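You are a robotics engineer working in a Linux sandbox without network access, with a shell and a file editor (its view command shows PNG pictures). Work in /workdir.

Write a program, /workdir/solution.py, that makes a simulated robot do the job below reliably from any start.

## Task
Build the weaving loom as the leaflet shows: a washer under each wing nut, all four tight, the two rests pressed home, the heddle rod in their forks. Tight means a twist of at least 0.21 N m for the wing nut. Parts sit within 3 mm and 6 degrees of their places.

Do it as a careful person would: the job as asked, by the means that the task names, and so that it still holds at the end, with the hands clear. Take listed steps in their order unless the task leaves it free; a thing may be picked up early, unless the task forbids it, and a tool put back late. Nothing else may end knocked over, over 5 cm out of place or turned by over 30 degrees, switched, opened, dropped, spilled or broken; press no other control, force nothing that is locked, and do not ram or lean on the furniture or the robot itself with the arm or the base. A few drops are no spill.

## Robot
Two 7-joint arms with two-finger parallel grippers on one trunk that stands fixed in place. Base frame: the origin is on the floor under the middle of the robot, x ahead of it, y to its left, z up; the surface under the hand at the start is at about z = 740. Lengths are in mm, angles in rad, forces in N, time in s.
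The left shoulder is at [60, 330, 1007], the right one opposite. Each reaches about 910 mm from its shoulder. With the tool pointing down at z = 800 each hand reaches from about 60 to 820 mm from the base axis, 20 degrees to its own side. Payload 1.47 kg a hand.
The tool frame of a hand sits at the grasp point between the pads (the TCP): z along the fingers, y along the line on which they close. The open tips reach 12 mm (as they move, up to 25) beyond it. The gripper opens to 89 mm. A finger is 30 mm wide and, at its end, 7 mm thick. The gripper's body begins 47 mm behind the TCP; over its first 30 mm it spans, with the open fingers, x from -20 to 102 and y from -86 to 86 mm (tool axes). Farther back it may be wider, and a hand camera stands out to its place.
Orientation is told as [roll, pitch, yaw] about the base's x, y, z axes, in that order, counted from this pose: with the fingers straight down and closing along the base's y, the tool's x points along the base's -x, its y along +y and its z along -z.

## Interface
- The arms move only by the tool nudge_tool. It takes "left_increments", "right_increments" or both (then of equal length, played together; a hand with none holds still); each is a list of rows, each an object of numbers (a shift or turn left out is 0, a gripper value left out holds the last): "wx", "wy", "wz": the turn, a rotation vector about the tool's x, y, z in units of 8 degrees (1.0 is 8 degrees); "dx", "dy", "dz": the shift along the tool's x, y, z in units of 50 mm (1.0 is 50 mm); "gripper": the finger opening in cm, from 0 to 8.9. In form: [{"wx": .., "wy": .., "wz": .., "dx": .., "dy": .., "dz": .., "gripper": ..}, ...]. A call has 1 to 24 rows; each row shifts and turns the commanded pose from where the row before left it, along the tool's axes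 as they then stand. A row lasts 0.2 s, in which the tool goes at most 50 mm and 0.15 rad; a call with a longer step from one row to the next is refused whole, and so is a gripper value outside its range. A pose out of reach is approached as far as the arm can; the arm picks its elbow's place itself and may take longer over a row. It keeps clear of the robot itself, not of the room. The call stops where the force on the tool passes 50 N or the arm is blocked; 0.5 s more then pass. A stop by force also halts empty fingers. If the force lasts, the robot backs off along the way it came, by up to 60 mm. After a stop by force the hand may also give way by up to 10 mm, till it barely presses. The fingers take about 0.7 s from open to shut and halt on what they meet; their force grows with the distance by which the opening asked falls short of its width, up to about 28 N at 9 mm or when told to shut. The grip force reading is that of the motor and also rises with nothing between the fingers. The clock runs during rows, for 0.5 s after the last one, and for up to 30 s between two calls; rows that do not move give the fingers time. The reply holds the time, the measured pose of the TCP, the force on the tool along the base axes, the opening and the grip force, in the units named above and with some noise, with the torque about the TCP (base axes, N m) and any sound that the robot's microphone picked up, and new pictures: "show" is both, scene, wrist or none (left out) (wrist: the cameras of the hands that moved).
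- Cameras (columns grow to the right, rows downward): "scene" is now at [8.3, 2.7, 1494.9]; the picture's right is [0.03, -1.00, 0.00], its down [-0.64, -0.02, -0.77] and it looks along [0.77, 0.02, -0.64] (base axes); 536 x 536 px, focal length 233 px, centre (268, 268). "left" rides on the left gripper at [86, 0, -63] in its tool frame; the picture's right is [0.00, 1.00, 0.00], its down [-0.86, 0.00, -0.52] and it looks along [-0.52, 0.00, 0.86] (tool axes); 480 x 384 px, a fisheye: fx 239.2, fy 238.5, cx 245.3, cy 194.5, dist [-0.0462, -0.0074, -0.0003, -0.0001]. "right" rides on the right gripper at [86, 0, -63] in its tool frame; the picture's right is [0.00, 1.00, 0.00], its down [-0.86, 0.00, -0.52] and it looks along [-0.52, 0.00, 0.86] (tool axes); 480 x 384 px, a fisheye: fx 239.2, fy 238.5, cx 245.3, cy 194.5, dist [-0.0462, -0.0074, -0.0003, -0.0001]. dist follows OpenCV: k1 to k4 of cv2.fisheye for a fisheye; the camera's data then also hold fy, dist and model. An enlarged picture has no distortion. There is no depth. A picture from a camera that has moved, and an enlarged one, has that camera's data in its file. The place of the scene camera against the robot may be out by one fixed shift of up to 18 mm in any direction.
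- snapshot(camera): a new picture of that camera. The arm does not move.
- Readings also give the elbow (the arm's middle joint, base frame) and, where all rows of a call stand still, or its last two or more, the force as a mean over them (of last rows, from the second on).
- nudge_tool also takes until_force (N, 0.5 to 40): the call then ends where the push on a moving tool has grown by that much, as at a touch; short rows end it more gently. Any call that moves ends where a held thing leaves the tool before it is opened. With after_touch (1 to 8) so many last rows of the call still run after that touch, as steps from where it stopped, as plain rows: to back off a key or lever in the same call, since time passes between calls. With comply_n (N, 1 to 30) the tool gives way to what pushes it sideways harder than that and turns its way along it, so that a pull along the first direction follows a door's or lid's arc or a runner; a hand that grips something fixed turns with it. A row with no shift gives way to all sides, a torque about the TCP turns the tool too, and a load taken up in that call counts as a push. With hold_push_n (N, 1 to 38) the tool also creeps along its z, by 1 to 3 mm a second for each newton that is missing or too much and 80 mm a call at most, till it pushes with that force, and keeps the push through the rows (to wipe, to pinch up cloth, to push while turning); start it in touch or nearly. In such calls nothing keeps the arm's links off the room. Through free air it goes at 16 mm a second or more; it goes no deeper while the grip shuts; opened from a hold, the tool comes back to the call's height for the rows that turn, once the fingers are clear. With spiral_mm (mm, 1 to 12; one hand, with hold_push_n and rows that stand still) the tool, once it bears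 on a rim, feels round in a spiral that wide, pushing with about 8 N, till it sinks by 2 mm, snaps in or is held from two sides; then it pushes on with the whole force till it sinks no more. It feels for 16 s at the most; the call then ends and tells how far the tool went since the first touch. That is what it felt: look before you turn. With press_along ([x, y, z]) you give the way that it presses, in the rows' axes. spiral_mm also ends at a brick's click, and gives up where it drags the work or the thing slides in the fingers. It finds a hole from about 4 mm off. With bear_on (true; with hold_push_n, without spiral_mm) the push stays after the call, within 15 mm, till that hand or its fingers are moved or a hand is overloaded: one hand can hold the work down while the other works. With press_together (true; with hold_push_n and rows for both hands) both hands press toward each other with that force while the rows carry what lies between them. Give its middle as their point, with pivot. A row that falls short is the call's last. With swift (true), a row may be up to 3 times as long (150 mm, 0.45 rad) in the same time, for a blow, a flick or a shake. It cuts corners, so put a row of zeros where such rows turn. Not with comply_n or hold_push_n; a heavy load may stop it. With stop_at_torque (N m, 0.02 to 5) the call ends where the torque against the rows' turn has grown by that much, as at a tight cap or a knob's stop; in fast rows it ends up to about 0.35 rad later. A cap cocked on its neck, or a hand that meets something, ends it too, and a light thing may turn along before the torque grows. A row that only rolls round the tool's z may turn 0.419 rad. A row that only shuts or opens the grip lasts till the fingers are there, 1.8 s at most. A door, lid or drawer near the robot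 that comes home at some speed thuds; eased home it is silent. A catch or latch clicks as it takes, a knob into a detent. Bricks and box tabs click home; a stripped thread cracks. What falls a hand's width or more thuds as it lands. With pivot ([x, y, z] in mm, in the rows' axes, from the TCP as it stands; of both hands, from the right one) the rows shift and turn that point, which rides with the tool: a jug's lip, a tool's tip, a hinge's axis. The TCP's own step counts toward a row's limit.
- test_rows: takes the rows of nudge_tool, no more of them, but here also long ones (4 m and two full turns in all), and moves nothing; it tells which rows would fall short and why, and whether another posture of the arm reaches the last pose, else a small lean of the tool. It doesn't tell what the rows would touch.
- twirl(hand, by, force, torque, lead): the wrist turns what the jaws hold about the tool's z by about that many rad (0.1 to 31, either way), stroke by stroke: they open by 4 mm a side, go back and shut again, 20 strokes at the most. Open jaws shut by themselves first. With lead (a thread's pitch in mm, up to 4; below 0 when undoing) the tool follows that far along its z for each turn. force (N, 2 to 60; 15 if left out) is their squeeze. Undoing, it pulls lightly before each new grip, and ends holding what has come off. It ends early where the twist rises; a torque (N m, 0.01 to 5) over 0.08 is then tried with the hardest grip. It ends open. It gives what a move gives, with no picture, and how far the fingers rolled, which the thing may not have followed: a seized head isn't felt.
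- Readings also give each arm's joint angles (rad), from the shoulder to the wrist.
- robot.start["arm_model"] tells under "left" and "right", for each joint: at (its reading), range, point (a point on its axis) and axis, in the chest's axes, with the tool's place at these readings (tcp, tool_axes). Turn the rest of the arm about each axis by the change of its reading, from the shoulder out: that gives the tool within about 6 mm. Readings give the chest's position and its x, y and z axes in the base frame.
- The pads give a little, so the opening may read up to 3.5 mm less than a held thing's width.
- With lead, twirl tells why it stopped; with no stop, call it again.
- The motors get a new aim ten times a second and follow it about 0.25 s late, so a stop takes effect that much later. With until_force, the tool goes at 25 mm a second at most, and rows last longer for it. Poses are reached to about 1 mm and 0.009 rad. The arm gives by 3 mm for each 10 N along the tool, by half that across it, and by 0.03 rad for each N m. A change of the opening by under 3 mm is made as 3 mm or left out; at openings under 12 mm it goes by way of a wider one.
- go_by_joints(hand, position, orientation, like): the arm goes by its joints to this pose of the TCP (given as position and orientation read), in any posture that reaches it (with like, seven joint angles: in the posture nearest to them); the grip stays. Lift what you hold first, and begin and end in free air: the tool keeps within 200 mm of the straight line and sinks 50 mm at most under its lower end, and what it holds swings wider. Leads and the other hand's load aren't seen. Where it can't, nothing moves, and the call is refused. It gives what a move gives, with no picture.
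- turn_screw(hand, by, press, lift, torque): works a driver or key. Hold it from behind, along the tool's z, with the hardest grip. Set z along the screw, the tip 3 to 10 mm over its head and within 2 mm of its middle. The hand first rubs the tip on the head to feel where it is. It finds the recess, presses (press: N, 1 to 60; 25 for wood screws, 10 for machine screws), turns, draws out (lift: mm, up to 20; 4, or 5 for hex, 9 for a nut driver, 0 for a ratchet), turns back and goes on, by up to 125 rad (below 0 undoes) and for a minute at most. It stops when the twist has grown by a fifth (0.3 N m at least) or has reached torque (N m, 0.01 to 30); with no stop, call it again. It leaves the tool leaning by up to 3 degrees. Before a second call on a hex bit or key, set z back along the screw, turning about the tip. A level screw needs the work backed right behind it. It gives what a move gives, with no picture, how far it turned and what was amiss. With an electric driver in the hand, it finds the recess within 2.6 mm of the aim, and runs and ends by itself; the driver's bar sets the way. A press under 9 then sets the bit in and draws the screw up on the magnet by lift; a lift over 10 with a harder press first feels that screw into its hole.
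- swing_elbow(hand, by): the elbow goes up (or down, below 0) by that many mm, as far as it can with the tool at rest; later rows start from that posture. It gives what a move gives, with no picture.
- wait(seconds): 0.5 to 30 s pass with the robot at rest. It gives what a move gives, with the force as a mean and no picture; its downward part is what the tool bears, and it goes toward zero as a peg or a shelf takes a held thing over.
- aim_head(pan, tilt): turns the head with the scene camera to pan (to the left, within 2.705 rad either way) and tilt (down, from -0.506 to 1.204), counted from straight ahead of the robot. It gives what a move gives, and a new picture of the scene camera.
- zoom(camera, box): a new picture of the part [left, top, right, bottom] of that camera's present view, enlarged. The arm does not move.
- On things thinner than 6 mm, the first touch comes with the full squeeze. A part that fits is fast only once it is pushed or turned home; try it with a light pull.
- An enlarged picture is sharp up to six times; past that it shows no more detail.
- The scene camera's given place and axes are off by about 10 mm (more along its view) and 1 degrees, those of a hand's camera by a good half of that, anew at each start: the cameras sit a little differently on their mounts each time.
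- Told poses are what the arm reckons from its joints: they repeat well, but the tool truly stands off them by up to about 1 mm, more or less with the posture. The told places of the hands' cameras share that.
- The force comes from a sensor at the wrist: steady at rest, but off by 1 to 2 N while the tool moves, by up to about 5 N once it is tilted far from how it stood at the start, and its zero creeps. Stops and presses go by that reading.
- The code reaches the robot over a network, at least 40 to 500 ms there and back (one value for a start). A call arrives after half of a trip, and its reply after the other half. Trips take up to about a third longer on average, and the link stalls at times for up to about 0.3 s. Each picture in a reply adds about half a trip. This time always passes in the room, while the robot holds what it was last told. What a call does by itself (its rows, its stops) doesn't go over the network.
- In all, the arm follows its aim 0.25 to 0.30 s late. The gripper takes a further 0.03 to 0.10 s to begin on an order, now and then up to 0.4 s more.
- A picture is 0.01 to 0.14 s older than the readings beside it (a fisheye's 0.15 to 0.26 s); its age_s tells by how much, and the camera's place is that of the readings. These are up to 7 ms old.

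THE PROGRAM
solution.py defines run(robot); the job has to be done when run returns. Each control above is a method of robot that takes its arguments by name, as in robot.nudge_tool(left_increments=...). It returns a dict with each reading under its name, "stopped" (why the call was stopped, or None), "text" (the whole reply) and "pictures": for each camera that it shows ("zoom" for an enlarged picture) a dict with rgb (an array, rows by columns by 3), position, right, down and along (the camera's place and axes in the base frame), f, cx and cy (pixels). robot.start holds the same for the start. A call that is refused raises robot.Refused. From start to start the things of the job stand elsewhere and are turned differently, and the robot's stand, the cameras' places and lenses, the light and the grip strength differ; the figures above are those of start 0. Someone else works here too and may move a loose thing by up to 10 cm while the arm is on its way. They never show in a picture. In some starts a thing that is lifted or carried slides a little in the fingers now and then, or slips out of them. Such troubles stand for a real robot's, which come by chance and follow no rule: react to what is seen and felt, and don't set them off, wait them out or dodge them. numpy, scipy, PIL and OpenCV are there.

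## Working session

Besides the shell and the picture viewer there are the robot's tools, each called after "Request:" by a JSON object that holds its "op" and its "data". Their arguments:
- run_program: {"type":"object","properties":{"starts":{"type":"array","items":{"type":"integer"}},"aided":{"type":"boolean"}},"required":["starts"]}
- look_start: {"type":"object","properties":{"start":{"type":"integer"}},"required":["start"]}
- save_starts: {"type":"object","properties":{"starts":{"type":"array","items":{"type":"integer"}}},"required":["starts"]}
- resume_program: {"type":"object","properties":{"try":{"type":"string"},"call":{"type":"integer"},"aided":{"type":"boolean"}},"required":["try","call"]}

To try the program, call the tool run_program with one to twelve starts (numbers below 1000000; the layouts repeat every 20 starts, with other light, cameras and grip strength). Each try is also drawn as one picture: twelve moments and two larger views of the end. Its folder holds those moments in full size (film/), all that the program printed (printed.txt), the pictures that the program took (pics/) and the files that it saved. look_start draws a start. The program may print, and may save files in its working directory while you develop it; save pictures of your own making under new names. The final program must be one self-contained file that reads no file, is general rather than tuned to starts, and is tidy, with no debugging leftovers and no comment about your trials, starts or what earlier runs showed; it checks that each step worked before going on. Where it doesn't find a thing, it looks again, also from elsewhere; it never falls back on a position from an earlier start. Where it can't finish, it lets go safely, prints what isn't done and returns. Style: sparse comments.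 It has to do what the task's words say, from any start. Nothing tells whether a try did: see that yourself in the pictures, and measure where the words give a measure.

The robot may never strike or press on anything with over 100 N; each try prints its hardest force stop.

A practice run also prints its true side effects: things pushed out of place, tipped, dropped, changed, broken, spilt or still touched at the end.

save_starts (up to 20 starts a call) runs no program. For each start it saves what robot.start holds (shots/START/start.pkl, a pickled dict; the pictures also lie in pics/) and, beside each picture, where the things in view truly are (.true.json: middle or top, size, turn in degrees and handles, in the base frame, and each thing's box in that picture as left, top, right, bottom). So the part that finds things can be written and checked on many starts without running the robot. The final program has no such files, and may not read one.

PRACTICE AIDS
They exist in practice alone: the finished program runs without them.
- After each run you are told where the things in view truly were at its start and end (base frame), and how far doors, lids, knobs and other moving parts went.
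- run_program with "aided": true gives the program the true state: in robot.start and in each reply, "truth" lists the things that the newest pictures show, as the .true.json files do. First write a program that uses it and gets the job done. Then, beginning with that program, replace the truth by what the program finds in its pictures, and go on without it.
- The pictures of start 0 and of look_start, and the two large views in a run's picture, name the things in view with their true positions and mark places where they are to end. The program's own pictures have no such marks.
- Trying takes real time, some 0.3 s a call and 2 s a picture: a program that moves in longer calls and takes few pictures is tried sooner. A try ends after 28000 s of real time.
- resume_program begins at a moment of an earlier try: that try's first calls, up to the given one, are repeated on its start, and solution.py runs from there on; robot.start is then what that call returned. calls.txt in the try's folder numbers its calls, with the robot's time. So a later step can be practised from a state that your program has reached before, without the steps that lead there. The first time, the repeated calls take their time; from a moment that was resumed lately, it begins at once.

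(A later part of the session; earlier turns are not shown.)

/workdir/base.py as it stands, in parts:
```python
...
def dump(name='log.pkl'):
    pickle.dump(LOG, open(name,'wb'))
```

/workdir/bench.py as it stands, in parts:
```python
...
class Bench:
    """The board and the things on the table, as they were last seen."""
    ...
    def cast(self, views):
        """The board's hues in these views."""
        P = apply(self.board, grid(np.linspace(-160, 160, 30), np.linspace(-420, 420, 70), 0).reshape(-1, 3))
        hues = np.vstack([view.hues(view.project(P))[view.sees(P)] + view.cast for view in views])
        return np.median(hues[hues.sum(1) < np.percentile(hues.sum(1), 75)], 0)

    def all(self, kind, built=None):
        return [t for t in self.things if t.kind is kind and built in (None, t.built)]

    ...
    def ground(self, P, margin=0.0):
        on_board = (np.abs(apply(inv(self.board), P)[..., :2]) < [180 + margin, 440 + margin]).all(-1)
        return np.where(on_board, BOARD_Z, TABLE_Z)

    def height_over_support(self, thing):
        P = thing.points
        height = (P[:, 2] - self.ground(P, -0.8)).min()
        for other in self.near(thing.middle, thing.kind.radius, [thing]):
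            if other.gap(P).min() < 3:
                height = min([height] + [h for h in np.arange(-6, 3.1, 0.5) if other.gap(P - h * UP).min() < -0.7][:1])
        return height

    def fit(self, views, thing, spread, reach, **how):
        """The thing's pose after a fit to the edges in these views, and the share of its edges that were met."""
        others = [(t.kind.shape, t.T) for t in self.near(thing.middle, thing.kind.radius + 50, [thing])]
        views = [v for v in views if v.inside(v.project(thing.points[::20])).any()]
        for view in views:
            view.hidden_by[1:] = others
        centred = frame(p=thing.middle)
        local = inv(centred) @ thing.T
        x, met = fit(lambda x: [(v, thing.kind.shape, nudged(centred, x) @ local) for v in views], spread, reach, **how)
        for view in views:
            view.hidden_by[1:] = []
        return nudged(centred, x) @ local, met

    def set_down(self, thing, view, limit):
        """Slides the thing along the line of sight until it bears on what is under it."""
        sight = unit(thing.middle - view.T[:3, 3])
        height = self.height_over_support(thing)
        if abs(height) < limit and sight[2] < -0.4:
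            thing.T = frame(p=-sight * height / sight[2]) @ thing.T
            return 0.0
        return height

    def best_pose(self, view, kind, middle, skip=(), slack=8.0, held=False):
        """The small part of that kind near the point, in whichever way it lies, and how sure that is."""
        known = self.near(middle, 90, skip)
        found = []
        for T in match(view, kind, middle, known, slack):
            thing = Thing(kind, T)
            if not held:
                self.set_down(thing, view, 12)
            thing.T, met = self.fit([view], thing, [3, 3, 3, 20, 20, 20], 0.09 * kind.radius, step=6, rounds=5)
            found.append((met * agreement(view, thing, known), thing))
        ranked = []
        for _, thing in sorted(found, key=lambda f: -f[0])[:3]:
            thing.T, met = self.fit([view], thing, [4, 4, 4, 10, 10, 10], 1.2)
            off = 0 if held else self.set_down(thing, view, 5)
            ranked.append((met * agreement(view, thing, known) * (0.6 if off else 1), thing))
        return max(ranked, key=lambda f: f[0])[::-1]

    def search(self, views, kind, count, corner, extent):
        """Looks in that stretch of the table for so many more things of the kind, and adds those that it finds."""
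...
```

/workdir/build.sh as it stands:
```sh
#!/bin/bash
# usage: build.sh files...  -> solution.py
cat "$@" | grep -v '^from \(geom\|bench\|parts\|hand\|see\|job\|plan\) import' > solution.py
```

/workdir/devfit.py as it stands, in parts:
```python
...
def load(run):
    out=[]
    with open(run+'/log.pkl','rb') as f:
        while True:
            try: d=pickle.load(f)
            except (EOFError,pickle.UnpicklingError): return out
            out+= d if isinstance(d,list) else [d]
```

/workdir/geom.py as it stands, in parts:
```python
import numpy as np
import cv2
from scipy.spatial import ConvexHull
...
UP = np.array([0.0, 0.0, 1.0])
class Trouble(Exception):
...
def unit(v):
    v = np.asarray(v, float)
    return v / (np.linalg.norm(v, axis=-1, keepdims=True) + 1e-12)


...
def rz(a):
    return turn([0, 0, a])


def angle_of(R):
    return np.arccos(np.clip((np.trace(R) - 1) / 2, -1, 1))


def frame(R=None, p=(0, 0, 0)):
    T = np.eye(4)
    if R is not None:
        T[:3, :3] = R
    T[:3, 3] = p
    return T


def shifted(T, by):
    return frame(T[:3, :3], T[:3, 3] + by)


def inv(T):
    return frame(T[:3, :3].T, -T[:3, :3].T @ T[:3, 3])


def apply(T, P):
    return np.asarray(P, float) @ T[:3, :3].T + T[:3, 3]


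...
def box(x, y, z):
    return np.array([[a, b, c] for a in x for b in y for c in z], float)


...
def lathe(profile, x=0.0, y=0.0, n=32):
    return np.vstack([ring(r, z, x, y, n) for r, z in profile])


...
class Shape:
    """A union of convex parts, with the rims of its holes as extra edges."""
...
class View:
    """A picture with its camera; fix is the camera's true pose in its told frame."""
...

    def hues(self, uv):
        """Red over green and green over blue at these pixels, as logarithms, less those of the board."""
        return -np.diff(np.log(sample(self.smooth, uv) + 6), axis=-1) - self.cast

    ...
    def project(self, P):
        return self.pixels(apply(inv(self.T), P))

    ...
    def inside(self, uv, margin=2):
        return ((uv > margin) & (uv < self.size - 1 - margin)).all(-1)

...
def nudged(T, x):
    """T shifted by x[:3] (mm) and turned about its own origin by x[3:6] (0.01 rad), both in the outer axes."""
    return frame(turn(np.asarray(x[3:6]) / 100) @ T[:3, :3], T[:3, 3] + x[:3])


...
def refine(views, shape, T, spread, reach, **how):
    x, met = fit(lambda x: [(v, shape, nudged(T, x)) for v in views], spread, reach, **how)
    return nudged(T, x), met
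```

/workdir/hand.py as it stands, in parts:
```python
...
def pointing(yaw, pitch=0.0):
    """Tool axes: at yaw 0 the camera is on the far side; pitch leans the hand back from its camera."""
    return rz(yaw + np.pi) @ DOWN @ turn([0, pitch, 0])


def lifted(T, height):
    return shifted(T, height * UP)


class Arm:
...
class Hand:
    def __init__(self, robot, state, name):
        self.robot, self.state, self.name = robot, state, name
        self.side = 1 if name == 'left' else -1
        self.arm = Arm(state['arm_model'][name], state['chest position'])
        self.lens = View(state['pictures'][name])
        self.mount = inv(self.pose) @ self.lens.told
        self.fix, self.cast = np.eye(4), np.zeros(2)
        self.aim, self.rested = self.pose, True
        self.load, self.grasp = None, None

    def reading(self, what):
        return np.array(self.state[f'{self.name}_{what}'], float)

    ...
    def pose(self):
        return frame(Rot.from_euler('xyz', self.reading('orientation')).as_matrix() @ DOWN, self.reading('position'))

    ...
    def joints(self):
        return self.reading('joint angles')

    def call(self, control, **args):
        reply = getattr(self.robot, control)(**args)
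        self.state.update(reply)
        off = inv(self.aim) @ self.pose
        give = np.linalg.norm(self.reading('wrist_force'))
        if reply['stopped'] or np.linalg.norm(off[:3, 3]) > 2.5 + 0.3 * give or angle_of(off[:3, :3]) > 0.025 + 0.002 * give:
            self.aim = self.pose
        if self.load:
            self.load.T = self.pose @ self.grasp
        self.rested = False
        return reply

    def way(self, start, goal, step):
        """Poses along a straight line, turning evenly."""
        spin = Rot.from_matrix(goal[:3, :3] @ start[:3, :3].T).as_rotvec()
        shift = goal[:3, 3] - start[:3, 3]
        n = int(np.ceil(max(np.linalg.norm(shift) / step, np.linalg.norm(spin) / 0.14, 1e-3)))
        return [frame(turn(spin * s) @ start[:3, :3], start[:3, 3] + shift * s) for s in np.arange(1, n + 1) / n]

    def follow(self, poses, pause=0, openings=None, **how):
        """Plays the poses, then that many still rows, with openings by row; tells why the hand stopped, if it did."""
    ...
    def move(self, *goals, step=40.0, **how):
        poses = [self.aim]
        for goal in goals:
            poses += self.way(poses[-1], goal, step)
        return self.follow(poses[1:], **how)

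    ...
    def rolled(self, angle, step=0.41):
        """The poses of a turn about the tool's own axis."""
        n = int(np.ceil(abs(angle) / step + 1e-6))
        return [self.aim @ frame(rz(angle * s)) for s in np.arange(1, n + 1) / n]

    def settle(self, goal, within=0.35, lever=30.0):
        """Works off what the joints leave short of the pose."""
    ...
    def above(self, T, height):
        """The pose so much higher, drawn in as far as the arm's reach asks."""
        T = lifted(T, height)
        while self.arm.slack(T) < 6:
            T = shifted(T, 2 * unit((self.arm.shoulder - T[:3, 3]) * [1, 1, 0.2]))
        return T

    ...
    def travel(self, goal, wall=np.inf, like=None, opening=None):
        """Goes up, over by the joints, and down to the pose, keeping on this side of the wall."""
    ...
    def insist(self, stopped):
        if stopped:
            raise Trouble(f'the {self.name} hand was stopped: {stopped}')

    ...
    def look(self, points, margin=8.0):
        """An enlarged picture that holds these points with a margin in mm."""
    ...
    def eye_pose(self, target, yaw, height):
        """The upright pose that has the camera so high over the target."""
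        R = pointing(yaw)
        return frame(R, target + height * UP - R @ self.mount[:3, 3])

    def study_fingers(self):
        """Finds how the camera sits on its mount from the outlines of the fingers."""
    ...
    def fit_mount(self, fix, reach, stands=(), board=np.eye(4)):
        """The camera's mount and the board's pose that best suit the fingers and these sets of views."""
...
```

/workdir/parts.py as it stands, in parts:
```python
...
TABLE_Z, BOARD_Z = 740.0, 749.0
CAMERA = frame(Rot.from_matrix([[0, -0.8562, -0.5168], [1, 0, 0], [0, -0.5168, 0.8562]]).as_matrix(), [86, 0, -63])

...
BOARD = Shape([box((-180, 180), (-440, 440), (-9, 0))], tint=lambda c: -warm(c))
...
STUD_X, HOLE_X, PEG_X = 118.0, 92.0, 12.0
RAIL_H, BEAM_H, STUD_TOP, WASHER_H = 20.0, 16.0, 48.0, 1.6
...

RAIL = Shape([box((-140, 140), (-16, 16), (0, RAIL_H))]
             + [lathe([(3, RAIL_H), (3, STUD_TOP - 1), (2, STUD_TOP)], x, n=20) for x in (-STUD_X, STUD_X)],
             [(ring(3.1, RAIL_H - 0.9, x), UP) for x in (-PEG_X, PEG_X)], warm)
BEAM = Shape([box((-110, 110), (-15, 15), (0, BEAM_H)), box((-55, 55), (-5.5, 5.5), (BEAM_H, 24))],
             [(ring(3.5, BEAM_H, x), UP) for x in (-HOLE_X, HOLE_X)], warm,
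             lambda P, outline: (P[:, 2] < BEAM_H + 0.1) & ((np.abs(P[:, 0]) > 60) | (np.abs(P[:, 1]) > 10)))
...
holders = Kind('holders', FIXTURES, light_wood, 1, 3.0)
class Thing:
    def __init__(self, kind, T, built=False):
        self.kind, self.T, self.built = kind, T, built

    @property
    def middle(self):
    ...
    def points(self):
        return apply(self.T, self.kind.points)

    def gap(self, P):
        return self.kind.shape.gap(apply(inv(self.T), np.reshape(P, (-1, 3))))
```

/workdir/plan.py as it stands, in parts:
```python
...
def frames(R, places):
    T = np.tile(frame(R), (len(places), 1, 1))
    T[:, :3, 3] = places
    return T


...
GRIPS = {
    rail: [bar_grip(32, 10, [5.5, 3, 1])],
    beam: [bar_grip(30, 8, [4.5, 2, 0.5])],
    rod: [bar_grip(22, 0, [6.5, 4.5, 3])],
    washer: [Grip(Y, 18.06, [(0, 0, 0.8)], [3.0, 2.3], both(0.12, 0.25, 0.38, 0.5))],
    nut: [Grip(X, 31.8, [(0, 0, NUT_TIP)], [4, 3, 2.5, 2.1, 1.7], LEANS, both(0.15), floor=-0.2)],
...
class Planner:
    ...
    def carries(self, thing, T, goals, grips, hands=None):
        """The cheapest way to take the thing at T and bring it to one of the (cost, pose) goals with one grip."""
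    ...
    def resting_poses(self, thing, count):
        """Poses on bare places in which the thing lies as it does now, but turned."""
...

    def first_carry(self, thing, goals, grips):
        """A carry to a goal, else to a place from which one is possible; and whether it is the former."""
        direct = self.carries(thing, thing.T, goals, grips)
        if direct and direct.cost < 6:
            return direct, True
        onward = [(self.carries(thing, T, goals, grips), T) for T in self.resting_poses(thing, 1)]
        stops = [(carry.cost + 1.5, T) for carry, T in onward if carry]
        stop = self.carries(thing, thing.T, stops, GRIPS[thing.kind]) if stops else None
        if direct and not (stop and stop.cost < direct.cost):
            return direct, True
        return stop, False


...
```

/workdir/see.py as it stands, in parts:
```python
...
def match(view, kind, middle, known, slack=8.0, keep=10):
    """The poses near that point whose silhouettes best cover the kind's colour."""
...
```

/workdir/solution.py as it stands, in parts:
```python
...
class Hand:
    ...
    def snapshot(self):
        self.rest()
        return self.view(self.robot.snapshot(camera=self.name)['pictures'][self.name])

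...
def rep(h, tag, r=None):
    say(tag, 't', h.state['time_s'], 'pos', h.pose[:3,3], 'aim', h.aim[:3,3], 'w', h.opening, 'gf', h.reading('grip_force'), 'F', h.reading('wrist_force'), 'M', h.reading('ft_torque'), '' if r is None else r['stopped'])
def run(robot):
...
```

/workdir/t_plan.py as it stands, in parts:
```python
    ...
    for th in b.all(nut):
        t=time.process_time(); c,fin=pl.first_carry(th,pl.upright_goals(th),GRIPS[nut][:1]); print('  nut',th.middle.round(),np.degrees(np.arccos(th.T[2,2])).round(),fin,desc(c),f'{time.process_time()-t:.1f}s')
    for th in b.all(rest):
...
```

```bash
cd /workdir && python3 - <<'EOF'
s=open('geom.py').read()
s=s.replace('''    def hues(self, uv):''','''    def behind(self, things):
        """The same view, told that these things may hide others."""
        view = copy(self)
        view.hidden_by = self.hidden_by + [(t.kind.shape, t.T) for t in things]
        return view

    def hues(self, uv):''')
s=s.replace('import numpy as np\n','from copy import copy\nimport numpy as np\n',1)
open('geom.py','w').write(s)
s=open('bench.py').read()
a=s.index('        others = [(t.kind.shape'); b=s.index('    def set_down')
s=s[:a]+'''        others = self.near(thing.middle, thing.kind.radius + 50, [thing])
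        views = [v.behind(others) for v in views if v.inside(v.project(thing.points[::20])).any()]
        centred = frame(p=thing.middle)
        local = inv(centred) @ thing.T
        x, met = fit(lambda x: [(v, thing.kind.shape, nudged(centred, x) @ local) for v in views], spread, reach, **how)
        return nudged(centred, x) @ local, met

'''+s[b:]
open('bench.py','w').write(s)
s=open('parts.py').read()
s=s.replace('''RAIL = Shape([box((-140, 140), (-16, 16), (0, RAIL_H))]
             + [lathe([(3, RAIL_H), (3, STUD_TOP - 1), (2, STUD_TOP)], x, n=20) for x in (-STUD_X, STUD_X)],''','''STUD = Shape([lathe([(3, RAIL_H - STUD_TOP), (3, -1), (2, 0)], n=20)], only=lambda P, outline: outline)
RAIL = Shape([box((-140, 140), (-16, 16), (0, RAIL_H))] + [STUD.V + [x, 0, STUD_TOP] for x in (-STUD_X, STUD_X)],''')
a=s.index('CAMERA = '); b=s.index('\n',a)
s=s[:a]+s[b+1:]
s=s.replace('''        self.kind, self.T, self.built = kind, T, built
''','''        self.kind, self.T, self.built = kind, T, built
        self.studied = False
''')
open('parts.py','w').write(s)
EOF
cat > work.py <<'EOF'
from plan import *

QUARTER = frame(rz(np.pi / 2))
HALF = frame(rz(np.pi))


class Lost(Trouble):
    pass


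class Worker:
    """Finds, takes and puts down things with either hand."""

    def __init__(self, robot):
        self.robot, self.state = robot, dict(robot.start)
        self.hands = [Hand(robot, self.state, name) for name in ('left', 'right')]
        self.busy = list(self.hands)
        self.bench = self.planner = None
        self.surveys = 0

    def park(self, hand):
        hand.travel(frame(pointing(0, 0.1), [380, 520 * hand.side, 980]), self.bench.wall)

    def go(self, hand, goal, **how):
        for other in self.busy:
            if other is not hand:
                self.park(other)
        self.busy = [hand]
        hand.travel(goal, self.bench.wall, **how)

    def prepare(self):
        try:
            self.bench = Bench([View(picture) for picture in self.state['pictures'].values()])
        except Trouble:
            views = []
            for hand in self.hands:
                hand.travel(frame(pointing(0, 0.2), [480, 280 * hand.side, 1080]))
                views.append(hand.view(self.robot.snapshot(camera=hand.name)['pictures'][hand.name]))
            self.bench = Bench(views)
        self.planner = Planner(self.bench, self.hands)
        for hand in self.hands:
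            hand.study_fingers()
        self.busy, views = [], []
        for hand in self.hands:
            middle = apply(self.bench.board, [-70, 330 * hand.side, 0])
            self.go(hand, hand.above(hand.eye_pose(middle, 2.2 * hand.side, 200), 0), opening=89)
            side = [hand.look(middle + [x, 0, 0], 130) for x in (-40, 160)]
            tiles = self.overview(hand, 0)
            board = refine(side + tiles, BOARD, self.bench.board, [20, 20, 0, 0, 0, 3], 25, step=12)[0]
            hand.fix, self.bench.holders.T, _ = hand.fit_mount(hand.fix, 5, [side, tiles], board)
            hand.cast = self.bench.cast(tiles)
            for view in tiles:
                view.T, view.cast = view.told @ hand.fix, hand.cast
            views += tiles
        self.take_stock(views)

    def overview(self, hand, variant):
        """Enlarged pictures of the hand's half of the table; each variant is taken from another place."""
        x, y, yaw = ((-130, 250, 0), (-180, 150, 0.7), (-150, 330, -0.7))[variant % 3]
        place = apply(self.bench.board, [x, y * hand.side, 310])
        self.go(hand, hand.above(frame(pointing(yaw * hand.side, 0.2), place), 0), opening=89)
        return [hand.look(apply(self.bench.board, [x, y * hand.side, 0]), 125) for x in (-290, -70, 110) for y in (110, 330, 520)]

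    def survey(self):
        self.surveys += 1
        self.take_stock([view for hand in self.hands for view in self.overview(hand, self.surveys)])

    def take_stock(self, views):
        bench = self.bench
        bench.things = [t for t in bench.things if t.built]
        for kind in (rail, beam, rod, nut, rest, washer):
            bench.search(views, kind, kind.count - len(bench.all(kind)), bench.board[:2, 3] - [420, 560], (600, 1110))

    def pictures_of(self, hand, thing):
        if thing.kind.radius < 60:
            return [hand.look(thing.points, 9)]
        along = thing.kind.points[:, 0]
        return [hand.look(thing.points[s * along > 20], 8) for s in (1, -1)]

    def inspect(self, hand, thing):
        """Measures where a loose thing lies from where the hand is."""
        bench, views = self.bench, self.pictures_of(hand, thing)
        if thing.kind in (nut, rest):
            found, sure = bench.best_pose(views[0], thing.kind, thing.middle, [thing], guess=thing.T)
            T, good = found.T, sure > 0.4
        else:
            flat = [0, 0, 0] if thing.kind is washer else [3, 3, 3] if thing.kind is not rod else [0, 0, 3]
            trial = Thing(thing.kind, bench.fit(views, thing, [5, 5, 0.5] + flat, 6 if thing.kind.radius > 60 else 3.5)[0])
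            T, met = bench.fit(views, trial, [2, 2, 0.7] + flat, 1.5, skip=[thing])
            good = met > 0.6
        if not good:
            raise Lost(f'a {thing.kind.name} is not where it was')
        thing.T, thing.studied = T, True

    def study(self, thing):
        """Takes a close look from above at a small thing and those near it."""
        stands = [(hand, hand.eye_pose(thing.middle + 25 * rz(yaw) @ X, yaw, 150))
                  for hand in self.hands for yaw in hand_yaws(thing.middle)]
        hand, stand = max(stands, key=lambda s: min(s[0].arm.slack(s[1]), 60) + 20 * (s[0] in self.busy))
        self.go(hand, hand.above(stand, 0), opening=70)
        self.inspect(hand, thing)
        for other in self.bench.near(thing.middle, 60, [thing]):
            if other.kind in (nut, rest) and not other.built and not other.studied:
                self.inspect(hand, other)

    def regard(self, hand):
        """Measures how the load sits in the hand."""
        thing, views = hand.load, self.pictures_of(hand, hand.load)
        thing.T = views[0].tool @ hand.grasp
        long = thing.kind.radius > 60
        spread = [2, 2, 2] + ([4, 4, 4] if long else [12, 12, 12])
        T, met = self.bench.fit(views, thing, spread, 4 if long else 2)
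        if met < 0.7 and thing.kind in (nut, rest):
            T = self.bench.best_pose(views[0], thing.kind, thing.middle, [thing], guess=T, held=True)[0].T
        thing.T = T
        thing.T, met = self.bench.fit(views, thing, spread, 1.2)
        if met < 0.45:
            raise Lost(f'the {thing.kind.name} is not to be seen in the hand')
        hand.grasp = inv(views[0].tool) @ thing.T

    def lower(self, hand, goal, beyond=0.0, force=3.5):
        """Goes down to the pose, slowly at last, and stops at a touch; tells how far above the pose it ends."""
        end = shifted(hand.aim, goal[:3, 3] - hand.pose[:3, 3])
        slow = lifted(end, min(4, hand.aim[2, 3] - end[2, 3]))
        hand.follow(hand.way(hand.aim, slow, 10) + hand.way(slow, lifted(end, -beyond), 1), until_force=force)
        return hand.pose[2, 3] - goal[2, 3]

    def line_up(self, hand, goal, height, within=0.35, **how):
        """Goes to that height straight above the pose, exactly."""
        over = lifted(goal, height)
        hand.insist(hand.move(over, pause=1, **how))
        hand.settle(over, within, hand.load.kind.radius if hand.load else 30)

    def rise(self, hand, height):
        stopped = hand.move(lifted(hand.aim, 8), step=4) if False else None
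        hand.insist(hand.follow(hand.way(hand.aim, lifted(hand.aim, 8), 4) + hand.way(lifted(hand.aim, 8), hand.above(hand.aim, height), 20), pause=2))

    def take(self, thing, carry):
        """Grips the thing and lifts it; tells whether that worked."""
        hand, grip = carry.hand, carry.grip
        self.line_up(hand, carry.tool, 35, openings={0: carry.opening})
        tips = apply(carry.tool, grip.lows)
        grounded = (tips[:, 2] - self.bench.ground(tips, 1.5)).min() < 0.5
        held = False
        if self.lower(hand, carry.tool, 2.0 * grounded) < 2.5:
            held = -4 < hand.grip(0) - grip.width < 2
            if held:
                hand.load, hand.grasp = thing, inv(hand.pose) @ carry.tool @ carry.grasp
            else:
                hand.grip(carry.opening)
        self.rise(hand, 45)
        if held:
            self.regard(hand)
        return held

    def let_go(self, hand, opening, height=50):
        hand.grip(opening)
        hand.load = None
        self.rise(hand, height)

    def put(self, carry, within=0.8):
        """Sets the load down at the carry's goal and sees how it lies."""
        hand, thing = carry.hand, carry.hand.load
        self.go(hand, hand.above(carry.goal @ inv(hand.grasp), 35))
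        self.regard(hand)
        tool = carry.goal @ inv(hand.grasp)
        self.line_up(hand, tool, 6, within, step=10, until_force=4)
        if self.lower(hand, tool, 2.0) > 3.5:
            raise Trouble(f'something is in the way of the {thing.kind.name}')
        self.let_go(hand, carry.release)
        self.inspect(hand, thing)

    def fetch(self, thing, goals, grips=None):
        """Ends with the thing in a hand, in a grip that suits one of the goals."""
        for _ in range(8):
            if thing.kind in (nut, rest) and not thing.studied:
                self.study(thing)
            carry, final = self.planner.first_carry(thing, goals, grips or GRIPS[thing.kind])
            if carry is None:
                raise Trouble(f'there is no way to take a {thing.kind.name}')
            hand = carry.hand
            self.go(hand, hand.above(carry.tool, 70 if thing.kind.radius > 60 else 42), opening=carry.opening)
            self.inspect(hand, thing)
            exact = self.planner.carries(thing, thing.T, [(0, carry.goal)], [carry.grip], [hand])
            if exact and angle_of(exact.tool[:3, :3].T @ carry.tool[:3, :3]) < 0.4 and self.take(thing, exact):
                if final:
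                    return exact
                self.put(exact)
        raise Trouble(f'a {thing.kind.name} could not be taken')


def hand_yaws(point):
    return (0.0, -0.7, 0.7)
EOF
cat > job.py <<'EOF'
from work import *

BEAM_TOP = RAIL_H + BEAM_H
CORNERS = np.array([(s * HOLE_X, t * STUD_X, STUD_TOP) for s in (1, -1) for t in (1, -1)])


def either_way(T):
    return [(0.0, T), (0.0, T @ HALF)]


class Loom(Worker):
    """The site is a frame on the board: the rails lie along its y, at x = +-HOLE_X."""

    def choose_site(self):
        def cost(site):
            tools = frames(pointing(0), apply(site, CORNERS + [0, 0, 35]))
            slack = np.max([hand.arm.slack(tools) for hand in self.hands], 0).min()
            x, y = (site[:3, 3] - self.bench.board[:3, 3])[:2]
            return 0.4 * max(20 - slack, 0) + len(self.in_the_way(site)) + abs(x + 55) / 50 + abs(y - 30) / 200

        self.site = min((self.bench.board @ frame(p=[x, y, 0]) for x in (-68, -62, -55) for y in range(-20, 150, 10)), key=cost)

    def in_the_way(self, site):
        return [t for t in self.bench.things if not t.built and t.kind is not rail
                and (np.abs(apply(inv(site), t.points)[:, :2]) < [HOLE_X + 24, 146]).all(1).any()]

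    def put_aside(self, thing):
        self.put(self.fetch(thing, [(0.2 * k, T) for k, T in enumerate(self.planner.resting_poses(thing, 3))]))

    def rail_place(self, side):
        return self.site @ frame(p=[side * HOLE_X, 0, 0]) @ QUARTER

    def loose(self, kind):
        things = self.bench.all(kind, built=False)
        if not things:
            raise Lost(f'a {kind.name} is missing')
        return things

    def lay_rails(self):
        for thing in self.in_the_way(self.site):
            self.put_aside(thing)
        while len(self.bench.all(rail, built=True)) < 2:
            options = []
            for thing, side in product(self.loose(rail), (1, -1)):
                place = Thing(rail, self.rail_place(side))
                if all(place.gap(t.points).min() > 5 for t in self.bench.all(rail) if t is not thing):
                    carry = self.planner.carries(thing, thing.T, either_way(place.T), GRIPS[rail])
                    options.append((carry.cost if carry else 99, thing, place.T))
            if not options:
                self.put_aside(min(self.loose(rail), key=lambda t: t.middle[0]))
                continue
            _, thing, place = min(options, key=lambda o: o[0])
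            self.put(self.fetch(thing, either_way(place)), 0.35)
            thing.built = True

    def rails(self):
        """The far rail and the near one."""
        return sorted(self.bench.all(rail, built=True), key=lambda t: -t.middle[0])

    def stud_tops(self):
        """In the order of CORNERS."""
        return np.array([top for t in self.rails()
                         for top in sorted(apply(t.T, [(s * STUD_X, 0, STUD_TOP) for s in (1, -1)]), key=lambda p: -p[1])])

    def measure_rails(self):
        """Looks straight down on each stud with one hand; tells how far the near studs are from their places."""
        stands = {hand: [hand.eye_pose(top, 0, 120) for top in self.stud_tops()] for hand in self.hands}
        hand = max(self.hands, key=lambda h: min(h.arm.slack(T) for T in stands[h]))
        views = {}
        for k in (0, 1, 3, 2):
            if views:
                hand.insist(hand.move(hand.above(stands[hand][k], 0), pause=2))
            else:
                self.go(hand, hand.above(stands[hand][k], 0), opening=89)
            views[k] = hand.look(self.stud_tops()[k], 32)
        for thing, ks in zip(self.rails(), ((0, 1), (2, 3))):
            for reach in (4, 1.2):
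                thing.T, met = self.bench.fit([views[k] for k in ks], thing, [3, 3, 1, 0.3, 0.3, 2], reach)
            if met < 0.5:
                thing.built = False
                raise Lost('a rail has been moved')
        tops = self.stud_tops()
        along = unit((tops[0] - tops[1]) * [1, 1, 0])
        self.site = frame(np.stack([np.cross(along, UP), along, UP], 1), np.r_[tops[:2, :2].mean(0), BOARD_Z]) @ frame(p=[-HOLE_X, 0, 0])
        return (apply(inv(self.site), tops) - CORNERS)[2:, :2]

    def true_rails(self):
        for _ in range(4):
            off = self.measure_rails()
            if np.abs(off[:, 0]).max() < 0.9 and np.abs(off[:, 1]).max() < 1.2:
                return
            self.put(self.fetch(self.rails()[1], either_way(self.rail_place(-1))), 0.3)
        raise Trouble('the rails do not lie true')

    def lay_beam(self, end):
        """Puts a beam over the studs at that end: 0 is the left one."""
        def place():
            a, b = self.stud_tops()[[end, end + 2]]
            along = unit((a - b) * [1, 1, 0])
            return frame(np.stack([along, np.cross(UP, along), UP], 1), (a + b) / 2 - (STUD_TOP - RAIL_H) * UP)

        thing = min(self.loose(beam), key=lambda t: t.middle[1])
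        carry = self.fetch(thing, either_way(place()))
        hand, flip = carry.hand, inv(place()) @ carry.goal
        entry = STUD_TOP - RAIL_H
        for attempt in range(4):
            aside = [0, 45 * (1 if end else -1), 0]
            self.go(hand, hand.above(shifted(place() @ flip @ inv(hand.grasp), aside), entry + 22))
            self.regard(hand)
            views = [hand.look(top, 30) for top in self.stud_tops()[[end, end + 2]]]
            for t, top, view in zip(self.rails(), self.stud_tops()[[end, end + 2]], views):
                self.refit_rail(t, top, view)
            tool = place() @ flip @ inv(hand.grasp)
            self.line_up(hand, tool, entry + 22, 5)
            self.line_up(hand, tool, entry + 3, 0.3, step=10)
            if self.lower(hand, lifted(tool, entry - 5), force=3) < 1.5 and self.lower(hand, tool, 1.5, force=6) < 2:
                self.let_go(hand, carry.release)
                thing.T, thing.built = place() @ flip, True
                return
            self.rise(hand, entry + 20)
        raise Trouble('a beam does not go onto its studs')

    def refit_rail(self, thing, top, view):
        T, met = self.bench.fit([view], thing, [1, 1, 0.3, 0.1, 0.1, 0.5], 2.5)
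        self.last = (apply(T @ inv(thing.T), top) - top, met)

    def sight_stud(self, hand, corner):
        """Measures a stud from two sides, turning the wrist in between, and moves the loom's parts to suit."""
        bench, top = self.bench, self.stud_tops()[corner]
        swing = -1.4 if hand.joints[6] > 0 else 1.4
        views = []
        for angle in (swing, -swing):
            hand.insist(hand.follow(hand.rolled(angle), pause=2))
            views.append(hand.look(top - 10 * UP, 24))
        under, across = self.rails()[corner // 2], min(bench.all(beam, built=True), key=lambda t: t.gap(top)[0])
        centre, near = frame(p=top), bench.near(top, 80)
        sides = [[v.behind([t for t in near if t is not own]) for v in views] for own in (under, across)]

        def moved(x, T):
            return nudged(centre, np.r_[x[:3], 0, 0, x[3]]) @ inv(centre) @ T

        def place(x):
            play = moved(np.r_[x[4:6], 0, x[6]], across.T)
            return ([(v, shape, moved(x, T)) for v in sides[0] for shape, T in ((RAIL, under.T), (STUD, centre))]
                    + [(v, BEAM, moved(x, play)) for v in sides[1]])

        x, met = fit(place, [4, 4, 1.5, 1.5, 0.7, 0.7, 1], 4, rounds=8)
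        if met < 0.45:
            raise Lost('the frame is not where it was')
        for t in bench.things[1:]:
            t.T = moved(x, t.T) if t.built else t.T
        self.site = moved(x, self.site)
        return self.stud_tops()[corner]

    def put_washer(self, corner):
        def goals(top):
            return [(0.0, frame(rz(a), top + (BEAM_TOP + 6 - STUD_TOP) * UP)) for a in np.arange(12) * np.pi / 6]

        top = self.stud_tops()[corner]
        ways = [(self.planner.carries(t, t.T, goals(top), GRIPS[washer]), t) for t in self.loose(washer)]
        thing = min(ways, key=lambda w: w[0].cost if w[0] else 50 + w[1].middle[0] / 1000)[1]
        carry = self.fetch(thing, goals(top))
        hand = carry.hand
        for attempt in range(4):
            self.go(hand, hand.above(carry.goal @ inv(hand.grasp), 35))
            top = self.sight_stud(hand, corner)
            self.regard(hand)
            tool = frame(carry.goal[:3, :3], top) @ inv(hand.grasp)
            self.line_up(hand, tool, 3, 0.3, step=10)
            if self.lower(hand, lifted(tool, -6), force=2.5) < 2:
                self.let_go(hand, carry.release, 30)
                thing.T = frame(p=top + (BEAM_TOP - STUD_TOP) * UP)
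                thing.built = True
                return
            self.rise(hand, 25)
        raise Trouble('a washer does not go onto its stud')
EOF
python3 - <<'EOF'
s=open('/workdir/bench.py').read()
s=s.replace('''    def fit(self, views, thing, spread, reach, **how):''','''    def fit(self, views, thing, spread, reach, skip=(), **how):''')
s=s.replace("others = self.near(thing.middle, thing.kind.radius + 50, [thing])","others = self.near(thing.middle, thing.kind.radius + 50, [thing, *skip])")
s=s.replace("skip=(), slack=8.0, held=False):","skip=(), slack=8.0, guess=None, held=False):")
s=s.replace("for T in match(view, kind, middle, known, slack):","for T in match(view, kind, middle, known, slack) + ([] if guess is None else [guess]):")
s=s.replace('''                self.set_down(thing, view, 12)
            thing.T, met = self.fit([view], thing, [3, 3, 3, 20, 20, 20], 0.09 * kind.radius, step=6, rounds=5)''','''                self.set_down(thing, view, 12, skip)
            thing.T, met = self.fit([view], thing, [3, 3, 3, 20, 20, 20], 0.09 * kind.radius, skip, step=6, rounds=5)''')
s=s.replace('''[4, 4, 4, 10, 10, 10], 1.2)
            off = 0 if held else self.set_down(thing, view, 5)''','''[4, 4, 4, 10, 10, 10], 1.2, skip)
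            off = 0 if held else self.set_down(thing, view, 5, skip)''')
s=s.replace("def height_over_support(self, thing):","def height_over_support(self, thing, skip):").replace("self.near(thing.middle, thing.kind.radius, [thing])","self.near(thing.middle, thing.kind.radius, [thing, *skip])")
s=s.replace("def set_down(self, thing, view, limit):","def set_down(self, thing, view, limit, skip=()):").replace("self.height_over_support(thing)","self.height_over_support(thing, skip)")
open('/workdir/bench.py','w').write(s)
s=open('/workdir/work.py').read()
s=s.replace("        stopped = hand.move(lifted(hand.aim, 8), step=4) if False else None\n","")
s=s.replace("for yaw in hand_yaws(thing.middle)]","for yaw in (0.0, -0.7, 0.7)]").replace('''

def hand_yaws(point):
    return (0.0, -0.7, 0.7)
''','')
open('/workdir/work.py','w').write(s)
EOF
sed -i 's/geom\\|bench/geom\\|work\\|bench/' build.sh
cat > dev.py <<'EOF'
import pickle, os, time, traceback, functools, sys, io
np.set_printoptions(precision=2, suppress=True, linewidth=200)
_LOG = open('dev.log', 'w')
_PKL = open('log.pkl', 'wb')
class D: job = None; calls = 0; views = 0; depth = 0; t0 = time.time()
def now(): return D.job.state['time_s'] if D.job else 0
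def say(*a):
    print(f'{now():6.1f} #{D.calls}' + ' ' * D.depth, *a, file=_LOG, flush=True)
import re as _re
START = int(_re.search(r'start(\d+)', os.getcwd()).group(1)) if _re.search(r'start(\d+)', os.getcwd()) else -1
def six(T):
    return np.r_[T[:3,3], Rot.from_matrix(T[:3,:3]).as_rotvec()*100]
def pose_text(T):
    return f'{T[:3,3].round(1)} yaw {np.degrees(np.arctan2(T[1,0],T[0,0])):.1f} tilt {np.degrees(np.arccos(np.clip(T[2,2],-1,1))):.1f}'
def brief(a):
    if isinstance(a, Thing): return f'<{a.kind.name} {pose_text(a.T)}>'
    if isinstance(a, Hand): return a.name
    if isinstance(a, Carry):
        e = a.goal @ inv(a.grasp); lean = lambda T: np.degrees(np.arcsin(T[2,0])).round()
        return f'<{a.hand.name} c{a.cost:.1f} w{a.grip.width:.0f}+{a.opening-a.grip.width:.0f} p{lean(a.tool):.0f}/r{np.degrees(np.arcsin(a.tool[2,1])):.0f}->p{lean(e):.0f} {a.goal[:3,3].round()}>'
    if isinstance(a, np.ndarray): return str(a[:3,3].round(1)) if a.shape == (4,4) else str(a.round(2).tolist()) if a.size < 10 else '..'
    if isinstance(a, tuple): return '(' + ' '.join(map(brief, a)) + ')'
    if isinstance(a, (list, View, dict)): return '..'
    if isinstance(a, float): return f'{a:.2f}'
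    return str(a) if not hasattr(a, '__dict__') else ''
def rep(h, tag=''):
    say(tag, 'pos', h.pose[:3,3], 'aim', h.aim[:3,3], 'w', h.opening, 'F', h.reading('wrist_force'), 'M', h.reading('ft_torque').round(3).tolist(), 'J7', h.joints[6])
def trace(cls, name, after=None, quiet=False):
    f = getattr(cls, name)
    @functools.wraps(f)
    def g(self, *a, **k):
        if not quiet: say(name, *map(brief, a)); D.depth += 1
        t = time.process_time()
        try: r = f(self, *a, **k)
        finally: D.depth -= not quiet
        if after: after(self, r, *a, **k)
        elif quiet: say(name, *map(brief, a), '->', brief(r), f'{time.process_time()-t:.1f}s')
        return r
    setattr(cls, name, g)
def world():
    return [(t.kind.name, t.T.copy(), t.built) for t in D.job.bench.things] if D.job and D.job.bench else []
def _zoomed(h, v, *a):
    v.id = D.views; D.views += 1
    pickle.dump(dict(tag='view', id=v.id, hand=h.name, jpg=cv2.imencode('.png', v.rgb)[1], T=v.T, told=v.told, f=v.f, c=v.c, k=v.k, cast=v.cast, tool=v.tool, opening=h.opening, time=now(), world=world()), _PKL); _PKL.flush()
def keep_world(tag):
    pickle.dump(dict(tag='world', why=tag, id=D.views, world=world(), fix={h.name:(h.fix,h.cast,h.mount) for h in D.job.hands}), _PKL); _PKL.flush()
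trace(Hand, 'zoom', _zoomed, True)
def _called(h, r, control, **k):
    extra = [l for l in r['text'].split('\n') if not _re.match(r'(time_s|left_|right_|chest|head pan)', l) and l.strip()]
    if r['stopped'] or extra: say('  !', control, r['stopped'], '|', ' '.join(extra)[:260])
trace(Hand, 'call', _called, True)
for n in ('prepare','survey','study','fetch','take','put','choose_site','put_aside','lay_rails','true_rails','lay_beam','put_washer','put_nut','stand_up','put_rest','put_rod','recover','free_up'):
    if hasattr(Loom, n): trace(Loom, n)
trace(Planner, 'first_carry', None, True)
trace(Loom, 'measure_rails', None, True)
trace(Loom, 'lower', lambda s, r, h, g, *a, **k: say('lower', f'{r:.2f}', 'miss', (h.pose-g)[:2,3], 'F', h.reading('wrist_force'), 'w', h.opening), True)
trace(Hand, 'grip', lambda h, r, o: say('grip', round(o,1), r) if o == 0 else None, True)
def _fit(b, r, views, thing, *a, **k): D.met = r[1]
trace(Bench, 'fit', _fit, True)
def _best(b, r, *a, **k): D.met = r[1]
trace(Bench, 'best_pose', _best, True)
def wrap_measure(name):
    f = getattr(Loom, name)
    def g(self, hand, *a):
        thing = a[0] if a else hand.load
        before = thing.T.copy() if a else hand.grasp.copy(); v = D.views
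        try: return f(self, hand, *a)
        finally:
            new = thing.T if a else hand.grasp
            say(name, f'v{v}', hand.name[0], brief(thing) if a else f'w {hand.opening} ' + pose_text(new), 'd', six(inv(before) @ new).round(1), f'met {D.met:.2f}'); keep_world(name)
    setattr(Loom, name, g)
wrap_measure('inspect'); wrap_measure('regard')
def _stock(s, r, views):
    keep_world('stock'); say('stock', 'board', six(s.bench.board), *[six(h.fix) for h in s.hands])
    for t in s.bench.things[1:]:
        if t.kind is not washer or len(s.bench.all(washer)) < 4: say('   ', brief(t), t.built)
trace(Loom, 'take_stock', _stock, True)
_sight = Loom.sight_stud
def sight(self, hand, corner):
    top = self.stud_tops()[corner]; v = D.views
    r = _sight(self, hand, corner); say('sight', f'v{v}', corner, hand.name, r, 'd', r - top, f'met {D.fitmet:.2f}'); keep_world('sight'); return r
Loom.sight_stud = sight
_fitf = fit
def fit(*a, **k):
    r = _fitf(*a, **k); D.fitmet = r[1]; return r
class Counting:
    def __init__(self, robot): self.__dict__['robot'] = robot
    def __getattr__(self, n):
        a = getattr(self.robot, n)
        if n in ('start', 'Refused'): return a
        def g(**k):
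            D.calls += 1
            return a(**k)
        return g
def save(tag):
    j = D.job; path = os.path.abspath(f'state_{tag}.pkl')
    pickle.dump(dict(calls=D.calls, things=[(t.kind.name, t.T, t.built, t.studied) for t in j.bench.things],
        hands=[dict(mount=h.mount, fix=h.fix, cast=h.cast, aim=h.aim, grasp=h.grasp, load=j.bench.things.index(h.load) if h.load else None, lens=h.lens) for h in j.hands],
        busy=[h.name for h in j.busy], state={k: v for k, v in j.state.items() if k != 'pictures'}, extra={k: v for k, v in j.__dict__.items() if k not in ('robot','state','hands','busy','bench','planner')}), open(path, 'wb'))
    say('SAVED', tag)
def restore(robot, path):
    d = pickle.load(open(path, 'rb')); j = Loom.__new__(Loom); j.__dict__.update(d['extra']); j.robot = robot
    j.state = d['state']; j.state.update({k: v for k, v in robot.start.items() if k != 'pictures'})
    kinds = {k.name: k for k in (rail, beam, rod, washer, nut, rest, holders)}
    j.bench = Bench.__new__(Bench); j.bench.things = []
    for k, T, b, s in d['things']:
        t = Thing(kinds[k], T, b); t.studied = s; j.bench.things.append(t)
    j.bench.holders = j.bench.things[0]; j.hands = []
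    for name, hd in zip(('left', 'right'), d['hands']):
        h = Hand.__new__(Hand); h.robot, h.state, h.name, h.side = robot, j.state, name, 1 if name == 'left' else -1
        h.arm = Arm(j.state['arm_model'][name], j.state['chest position']); h.__dict__.update(hd); h.rested = False
        h.load = None if hd['load'] is None else j.bench.things[hd['load']]; j.hands.append(h)
    j.busy = [h for h in j.hands if h.name in d['busy']]; j.planner = Planner(j.bench, j.hands); D.calls = d['calls']; D.job = j
    return j
def run(robot):
    try: main(Counting(robot))
    except Exception: say(traceback.format_exc()); print(traceback.format_exc()[-300:])
    say('END real', round(time.time() - D.t0), 'cpu', round(time.process_time()))
EOF
cat > prog.py <<'EOF'
trace(Loom,'refit_rail',lambda s,r,*a: say('refit',s.last[0],round(s.last[1],2)),True)
def main(robot):
    j = D.job = Loom(robot)
    j.prepare(); j.choose_site(); say('site', j.site[:3,3]); save('stock')
    j.lay_rails(); j.true_rails(); save('rails')
    j.lay_beam(0); j.lay_beam(1); save('beams')
    for k in range(4): j.put_washer(k)
    save('washers')
EOF
cat > mk.sh <<'EOF'
#!/bin/bash
./build.sh geom.py parts.py see.py bench.py hand.py plan.py work.py job.py dev.py ${1:-prog.py} && python3 -m py_compile solution.py && (python3 -m pyflakes solution.py 2>/dev/null | grep -v 'redefinition\|imported but' | head)
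EOF
chmod +x mk.sh; ./mk.sh
```

```text
(no output)
```

Request:
{"op": "run_program", "data": {"starts": [110,111]}}

```text
start 110: the program ran to its end; ended at 51 s after 48 calls; force stops 0; side effects: none; picture: runs/013_start110/film.png
truly, at the start (base frame, mm): loom rail middle [719.0, 199.0, 773.0], turned -115.0 degrees; warp beam middle [635.0, 471.0, 761.0], turned 177.0 degrees; warp beam middle [637.0, 589.0, 761.0], turned 152.0 degrees; steel washer middle [569.0, -75.0, 758.0], turned -90.0 degrees; steel washer middle [629.0, -75.0, 758.0], turned -90.0 degrees; steel washer middle [689.0, -75.0, 758.0], turned -90.0 degrees; heddle rod middle [679.0, -17.0, 760.0], turned -90.0 degrees; heddle rest middle [686.0, -263.0, 757.0], turned -48.0 degrees; heddle rest middle [585.0, -252.0, 757.0], turned 90.0 degrees; wing nut middle [756.0, -252.0, 754.0], turned -149.0 degrees; wing nut middle [606.0, -162.0, 754.0], turned 179.0 degrees; wing nut middle [607.0, -125.0, 754.0], turned 65.0 degrees; wing nut middle [653.0, -210.0, 754.0], turned 112.0 degrees; loom rail middle [538.0, 267.0, 773.0], turned -87.0 degrees; pompom kit box middle [344.0, -609.0, 758.0], turned 3.0 degrees; yarn skein middle [349.0, -699.0, 759.0], turned 4.0 degrees
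truly, at the end (base frame, mm): loom rail middle [719.0, 199.0, 773.0], turned -115.0 degrees; warp beam middle [635.0, 471.0, 761.0], turned 177.0 degrees; warp beam middle [637.0, 589.0, 761.0], turned 152.0 degrees; steel washer middle [569.0, -75.0, 758.0], turned -90.0 degrees; steel washer middle [629.0, -75.0, 758.0], turned -90.0 degrees; steel washer middle [689.0, -75.0, 758.0], turned -90.0 degrees; steel washer middle [749.0, -75.0, 758.0], turned -90.0 degrees; heddle rod middle [679.0, -17.0, 760.0], turned -90.0 degrees; heddle rest middle [686.0, -263.0, 757.0], turned -48.0 degrees; heddle rest middle [585.0, -252.0, 757.0], turned 90.0 degrees; wing nut middle [756.0, -252.0, 754.0], turned -149.0 degrees; wing nut middle [606.0, -162.0, 754.0], turned 179.0 degrees; wing nut middle [607.0, -125.0, 754.0], turned 65.0 degrees; wing nut middle [653.0, -210.0, 754.0], turned 112.0 degrees; loom rail middle [538.0, 267.0, 773.0], turned -87.0 degrees; work board middle [689.0, 170.0, 751.0], turned -90.0 degrees
^^^^^^^^^^^^^^^^^^^^^^^^^^^^^^^^^^^^^^^^^^^^^^^^^^^^^^^^^^^^^^^^^^^^^^^^^^^^^^^^^^^^^^^^^^^^^^^^^^^^^^^^^^^^^^^^^^^^^^^^^^^^^^^^^^^^^^^^^^^^^^^^^^^^^^^^^^^^^^^^^^^^^^^^^^^^^^^^^^^^^^^^^^^^^^^^^^^^^^^
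_pickle.PicklingError: Can't pickle <class '<run_path>.View'>: import of module '<run_path>' failed

start 111: the program ran to its end; ended at 68 s after 48 calls; force stops 0; side effects: none; picture: runs/013_start111/film.png
truly, at the start (base frame, mm): loom rail middle [692.0, 120.0, 773.0], turned -87.0 degrees; warp beam middle [659.0, 335.0, 761.0], turned 0.0 degrees; warp beam middle [612.0, 478.0, 761.0], turned -50.0 degrees; steel washer middle [569.0, -175.0, 758.0], turned -90.0 degrees; heddle rod middle [679.0, -117.0, 760.0], turned -90.0 degrees; heddle rest middle [559.0, -302.0, 776.0], turned 71.0 degrees; heddle rest middle [622.0, -253.0, 757.0], turned -109.0 degrees; wing nut middle [774.0, -268.0, 755.0], turned 172.0 degrees; wing nut middle [641.0, -301.0, 754.0], turned 4.0 degrees; loom rail middle [523.0, 66.0, 773.0], turned -115.0 degrees
truly, at the end (base frame, mm): loom rail middle [692.0, 120.0, 773.0], turned -87.0 degrees; warp beam middle [659.0, 335.0, 761.0], turned 0.0 degrees; warp beam middle [612.0, 478.0, 761.0], turned -50.0 degrees; steel washer middle [569.0, -175.0, 758.0], turned -90.0 degrees; steel washer middle [629.0, -175.0, 758.0], turned -90.0 degrees; steel washer middle [689.0, -175.0, 758.0], turned -90.0 degrees; steel washer middle [749.0, -175.0, 758.0], turned -90.0 degrees; heddle rod middle [679.0, -117.0, 760.0], turned -90.0 degrees; heddle rest middle [559.0, -302.0, 776.0], turned 71.0 degrees; heddle rest middle [622.0, -253.0, 757.0], turned -109.0 degrees; wing nut middle [774.0, -268.0, 755.0], turned 172.0 degrees; wing nut middle [632.0, -367.0, 752.0], turned 101.0 degrees; wing nut middle [752.0, -316.0, 754.0], turned 131.0 degrees; wing nut middle [641.0, -301.0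, 754.0], turned 4.0 degrees; loom rail middle [523.0, 66.0, 773.0], turned -115.0 degrees; work board middle [689.0, 70.0, 751.0], turned -90.0 degrees
^^^^^^^^^^^^^^^^^^^^^^^^^^^^^^^^^^^^^^^^^^^^^^^^^^^^^^^^^^^^^^^^^^^^^^^^^^^^^^^^^^^^^^^^^^^^^^^^^^^^^^^^^^^^^^^^^^^^^^^^^^^^^^^^^^^^^^^^^^^^^^^^^^^^^^^^^^^^^^^^^^^^^^^^^^^^^^^^^^^^^^^^^^^^^^^^^^^^^^^
_pickle.PicklingError: Can't pickle <class '<run_path>.View'>: import of module '<run_path>' failed
```

```bash
cd /workdir && head -30 runs/013_start110/dev.log | cut -c1-220; head -16 runs/013_start111/dev.log | cut -c1-200; python3 - <<'EOF'
s=open('dev.py').read()
s=s.replace("lens=h.lens)","lens=h.lens.__dict__)").replace("h.rested = False\n","h.rested = False; h.lens = View.__new__(View); h.lens.__dict__.update(hd['lens'])\n")
open('dev.py','w').write(s)
EOF
./mk.sh
```

```text
   0.0 #0 prepare
   4.1 #2    ! nudge_tool None | left joints allow a turn about the tool's z of: [0.349, -5.76]
   4.9 #3    ! nudge_tool None | left joints allow a turn about the tool's z of: [0.349, -5.76]
   6.3 #5    ! nudge_tool None | left joints allow a turn about the tool's z of: [0.349, -5.76]
   7.4 #7    ! nudge_tool None | left joints allow a turn about the tool's z of: [0.349, -5.76]
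  15.5 #10    ! nudge_tool None | right joints allow a turn about the tool's z of: [5.76, -0.349]
  16.3 #11    ! nudge_tool None | right joints allow a turn about the tool's z of: [5.76, -0.349]
  17.7 #13    ! nudge_tool None | right joints allow a turn about the tool's z of: [5.76, -0.349]
  18.8 #15    ! nudge_tool None | right joints allow a turn about the tool's z of: [5.76, -0.349]
  26.3 #18    ! nudge_tool None | left joints allow a turn about the tool's z of: [5.411, -1.396]
  30.9 #22    ! nudge_tool None | left joints allow a turn about the tool's z of: [2.793, -3.142]
  37.3 #33    ! nudge_tool None | left joints allow a turn about the tool's z of: [3.491, -4.538]
  45.0 #35    ! nudge_tool None | right joints allow a turn about the tool's z of: [0.698, -5.934]
  49.5 #39    ! nudge_tool None | right joints allow a turn about the tool's z of: [2.443, -3.665]
  49.5 #48  stock board [689.83 170.22 749.     0.     0.     0.08] [ 2.06  2.6  -3.65 -0.69  0.17  0.41] [ -2.83  -1.76 -17.17   0.11   0.98  -0.56]
  49.5 #48      <rail [537.5 268.6 747.9] yaw 93.1 tilt 0.1> False
  49.5 #48      <rail [718.8 200.5 747.9] yaw 64.8 tilt 0.7> False
  49.5 #48      <beam [636.6 590.6 748.4] yaw 151.5 tilt 0.2> False
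  49.5 #48      <beam [634.7 472.8 748.2] yaw -2.6 tilt 0.1> False
  49.5 #48      <heddle rod [679.4 -16.9 760. ] yaw -0.1 tilt 0.9> False
  49.5 #48      <wing nut [ 760.8 -258.   760.2] yaw 26.0 tilt 116.4> False
  49.5 #48      <wing nut [ 646.2 -213.   758.3] yaw -67.9 tilt 116.4> False
  49.5 #48      <wing nut [ 600.9 -121.5  758.5] yaw -115.6 tilt 116.6> False
  49.5 #48      <wing nut [ 606.  -170.1  756.4] yaw -5.2 tilt 93.3> False
  49.5 #48      <rest [ 696.5 -254.1  757.6] yaw 131.6 tilt 90.4> False
  49.5 #48      <rest [ 572.6 -251.9  757.4] yaw -90.0 tilt 90.5> False
  49.5 #48 choose_site
  49.5 #48 site [634.78 240.18 749.  ]
  49.5 #48 Traceback (most recent call last):
  File "solution.py", line 1645, in run
   0.0 #0 prepare
   4.1 #2    ! nudge_tool None | left joints allow a turn about the tool's z of: [0.349, -5.76]
   5.2 #3    ! nudge_tool None | left joints allow a turn about the tool's z of: [0.349, -5.76]
   7.4 #5    ! nudge_tool None | left joints allow a turn about the tool's z of: [0.349, -5.76]
   9.4 #7    ! nudge_tool None | left joints allow a turn about the tool's z of: [0.349, -5.76]
  14.9 #10    ! nudge_tool None | right joints allow a turn about the tool's z of: [5.76, -0.349]
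  16.0 #11    ! nudge_tool None | right joints allow a turn about the tool's z of: [5.76, -0.349]
  18.2 #13    ! nudge_tool None | right joints allow a turn about the tool's z of: [5.76, -0.349]
  20.3 #15    ! nudge_tool None | right joints allow a turn about the tool's z of: [5.76, -0.349]
  29.2 #18    ! nudge_tool None | left joints allow a turn about the tool's z of: [5.585, -1.222]
  35.6 #22    ! nudge_tool None | left joints allow a turn about the tool's z of: [3.142, -2.967]
  47.1 #33    ! nudge_tool None | left joints allow a turn about the tool's z of: [3.491, -4.538]
  55.5 #35    ! nudge_tool None | right joints allow a turn about the tool's z of: [0.873, -5.76]
  61.8 #39    ! nudge_tool None | right joints allow a turn about the tool's z of: [2.618, -3.316]
  61.8 #48  stock board [688.88  70.08 749.     0.     0.     0.04] [-0.64 -0.67 -8.09  0.51 -0.11  0.19] [-1.19  5.16 23.8  -0.53 -0.97 -0.08]
  61.8 #48      <rail [691.6 120.7 745. ] yaw 93.0 tilt 1.0> False
```

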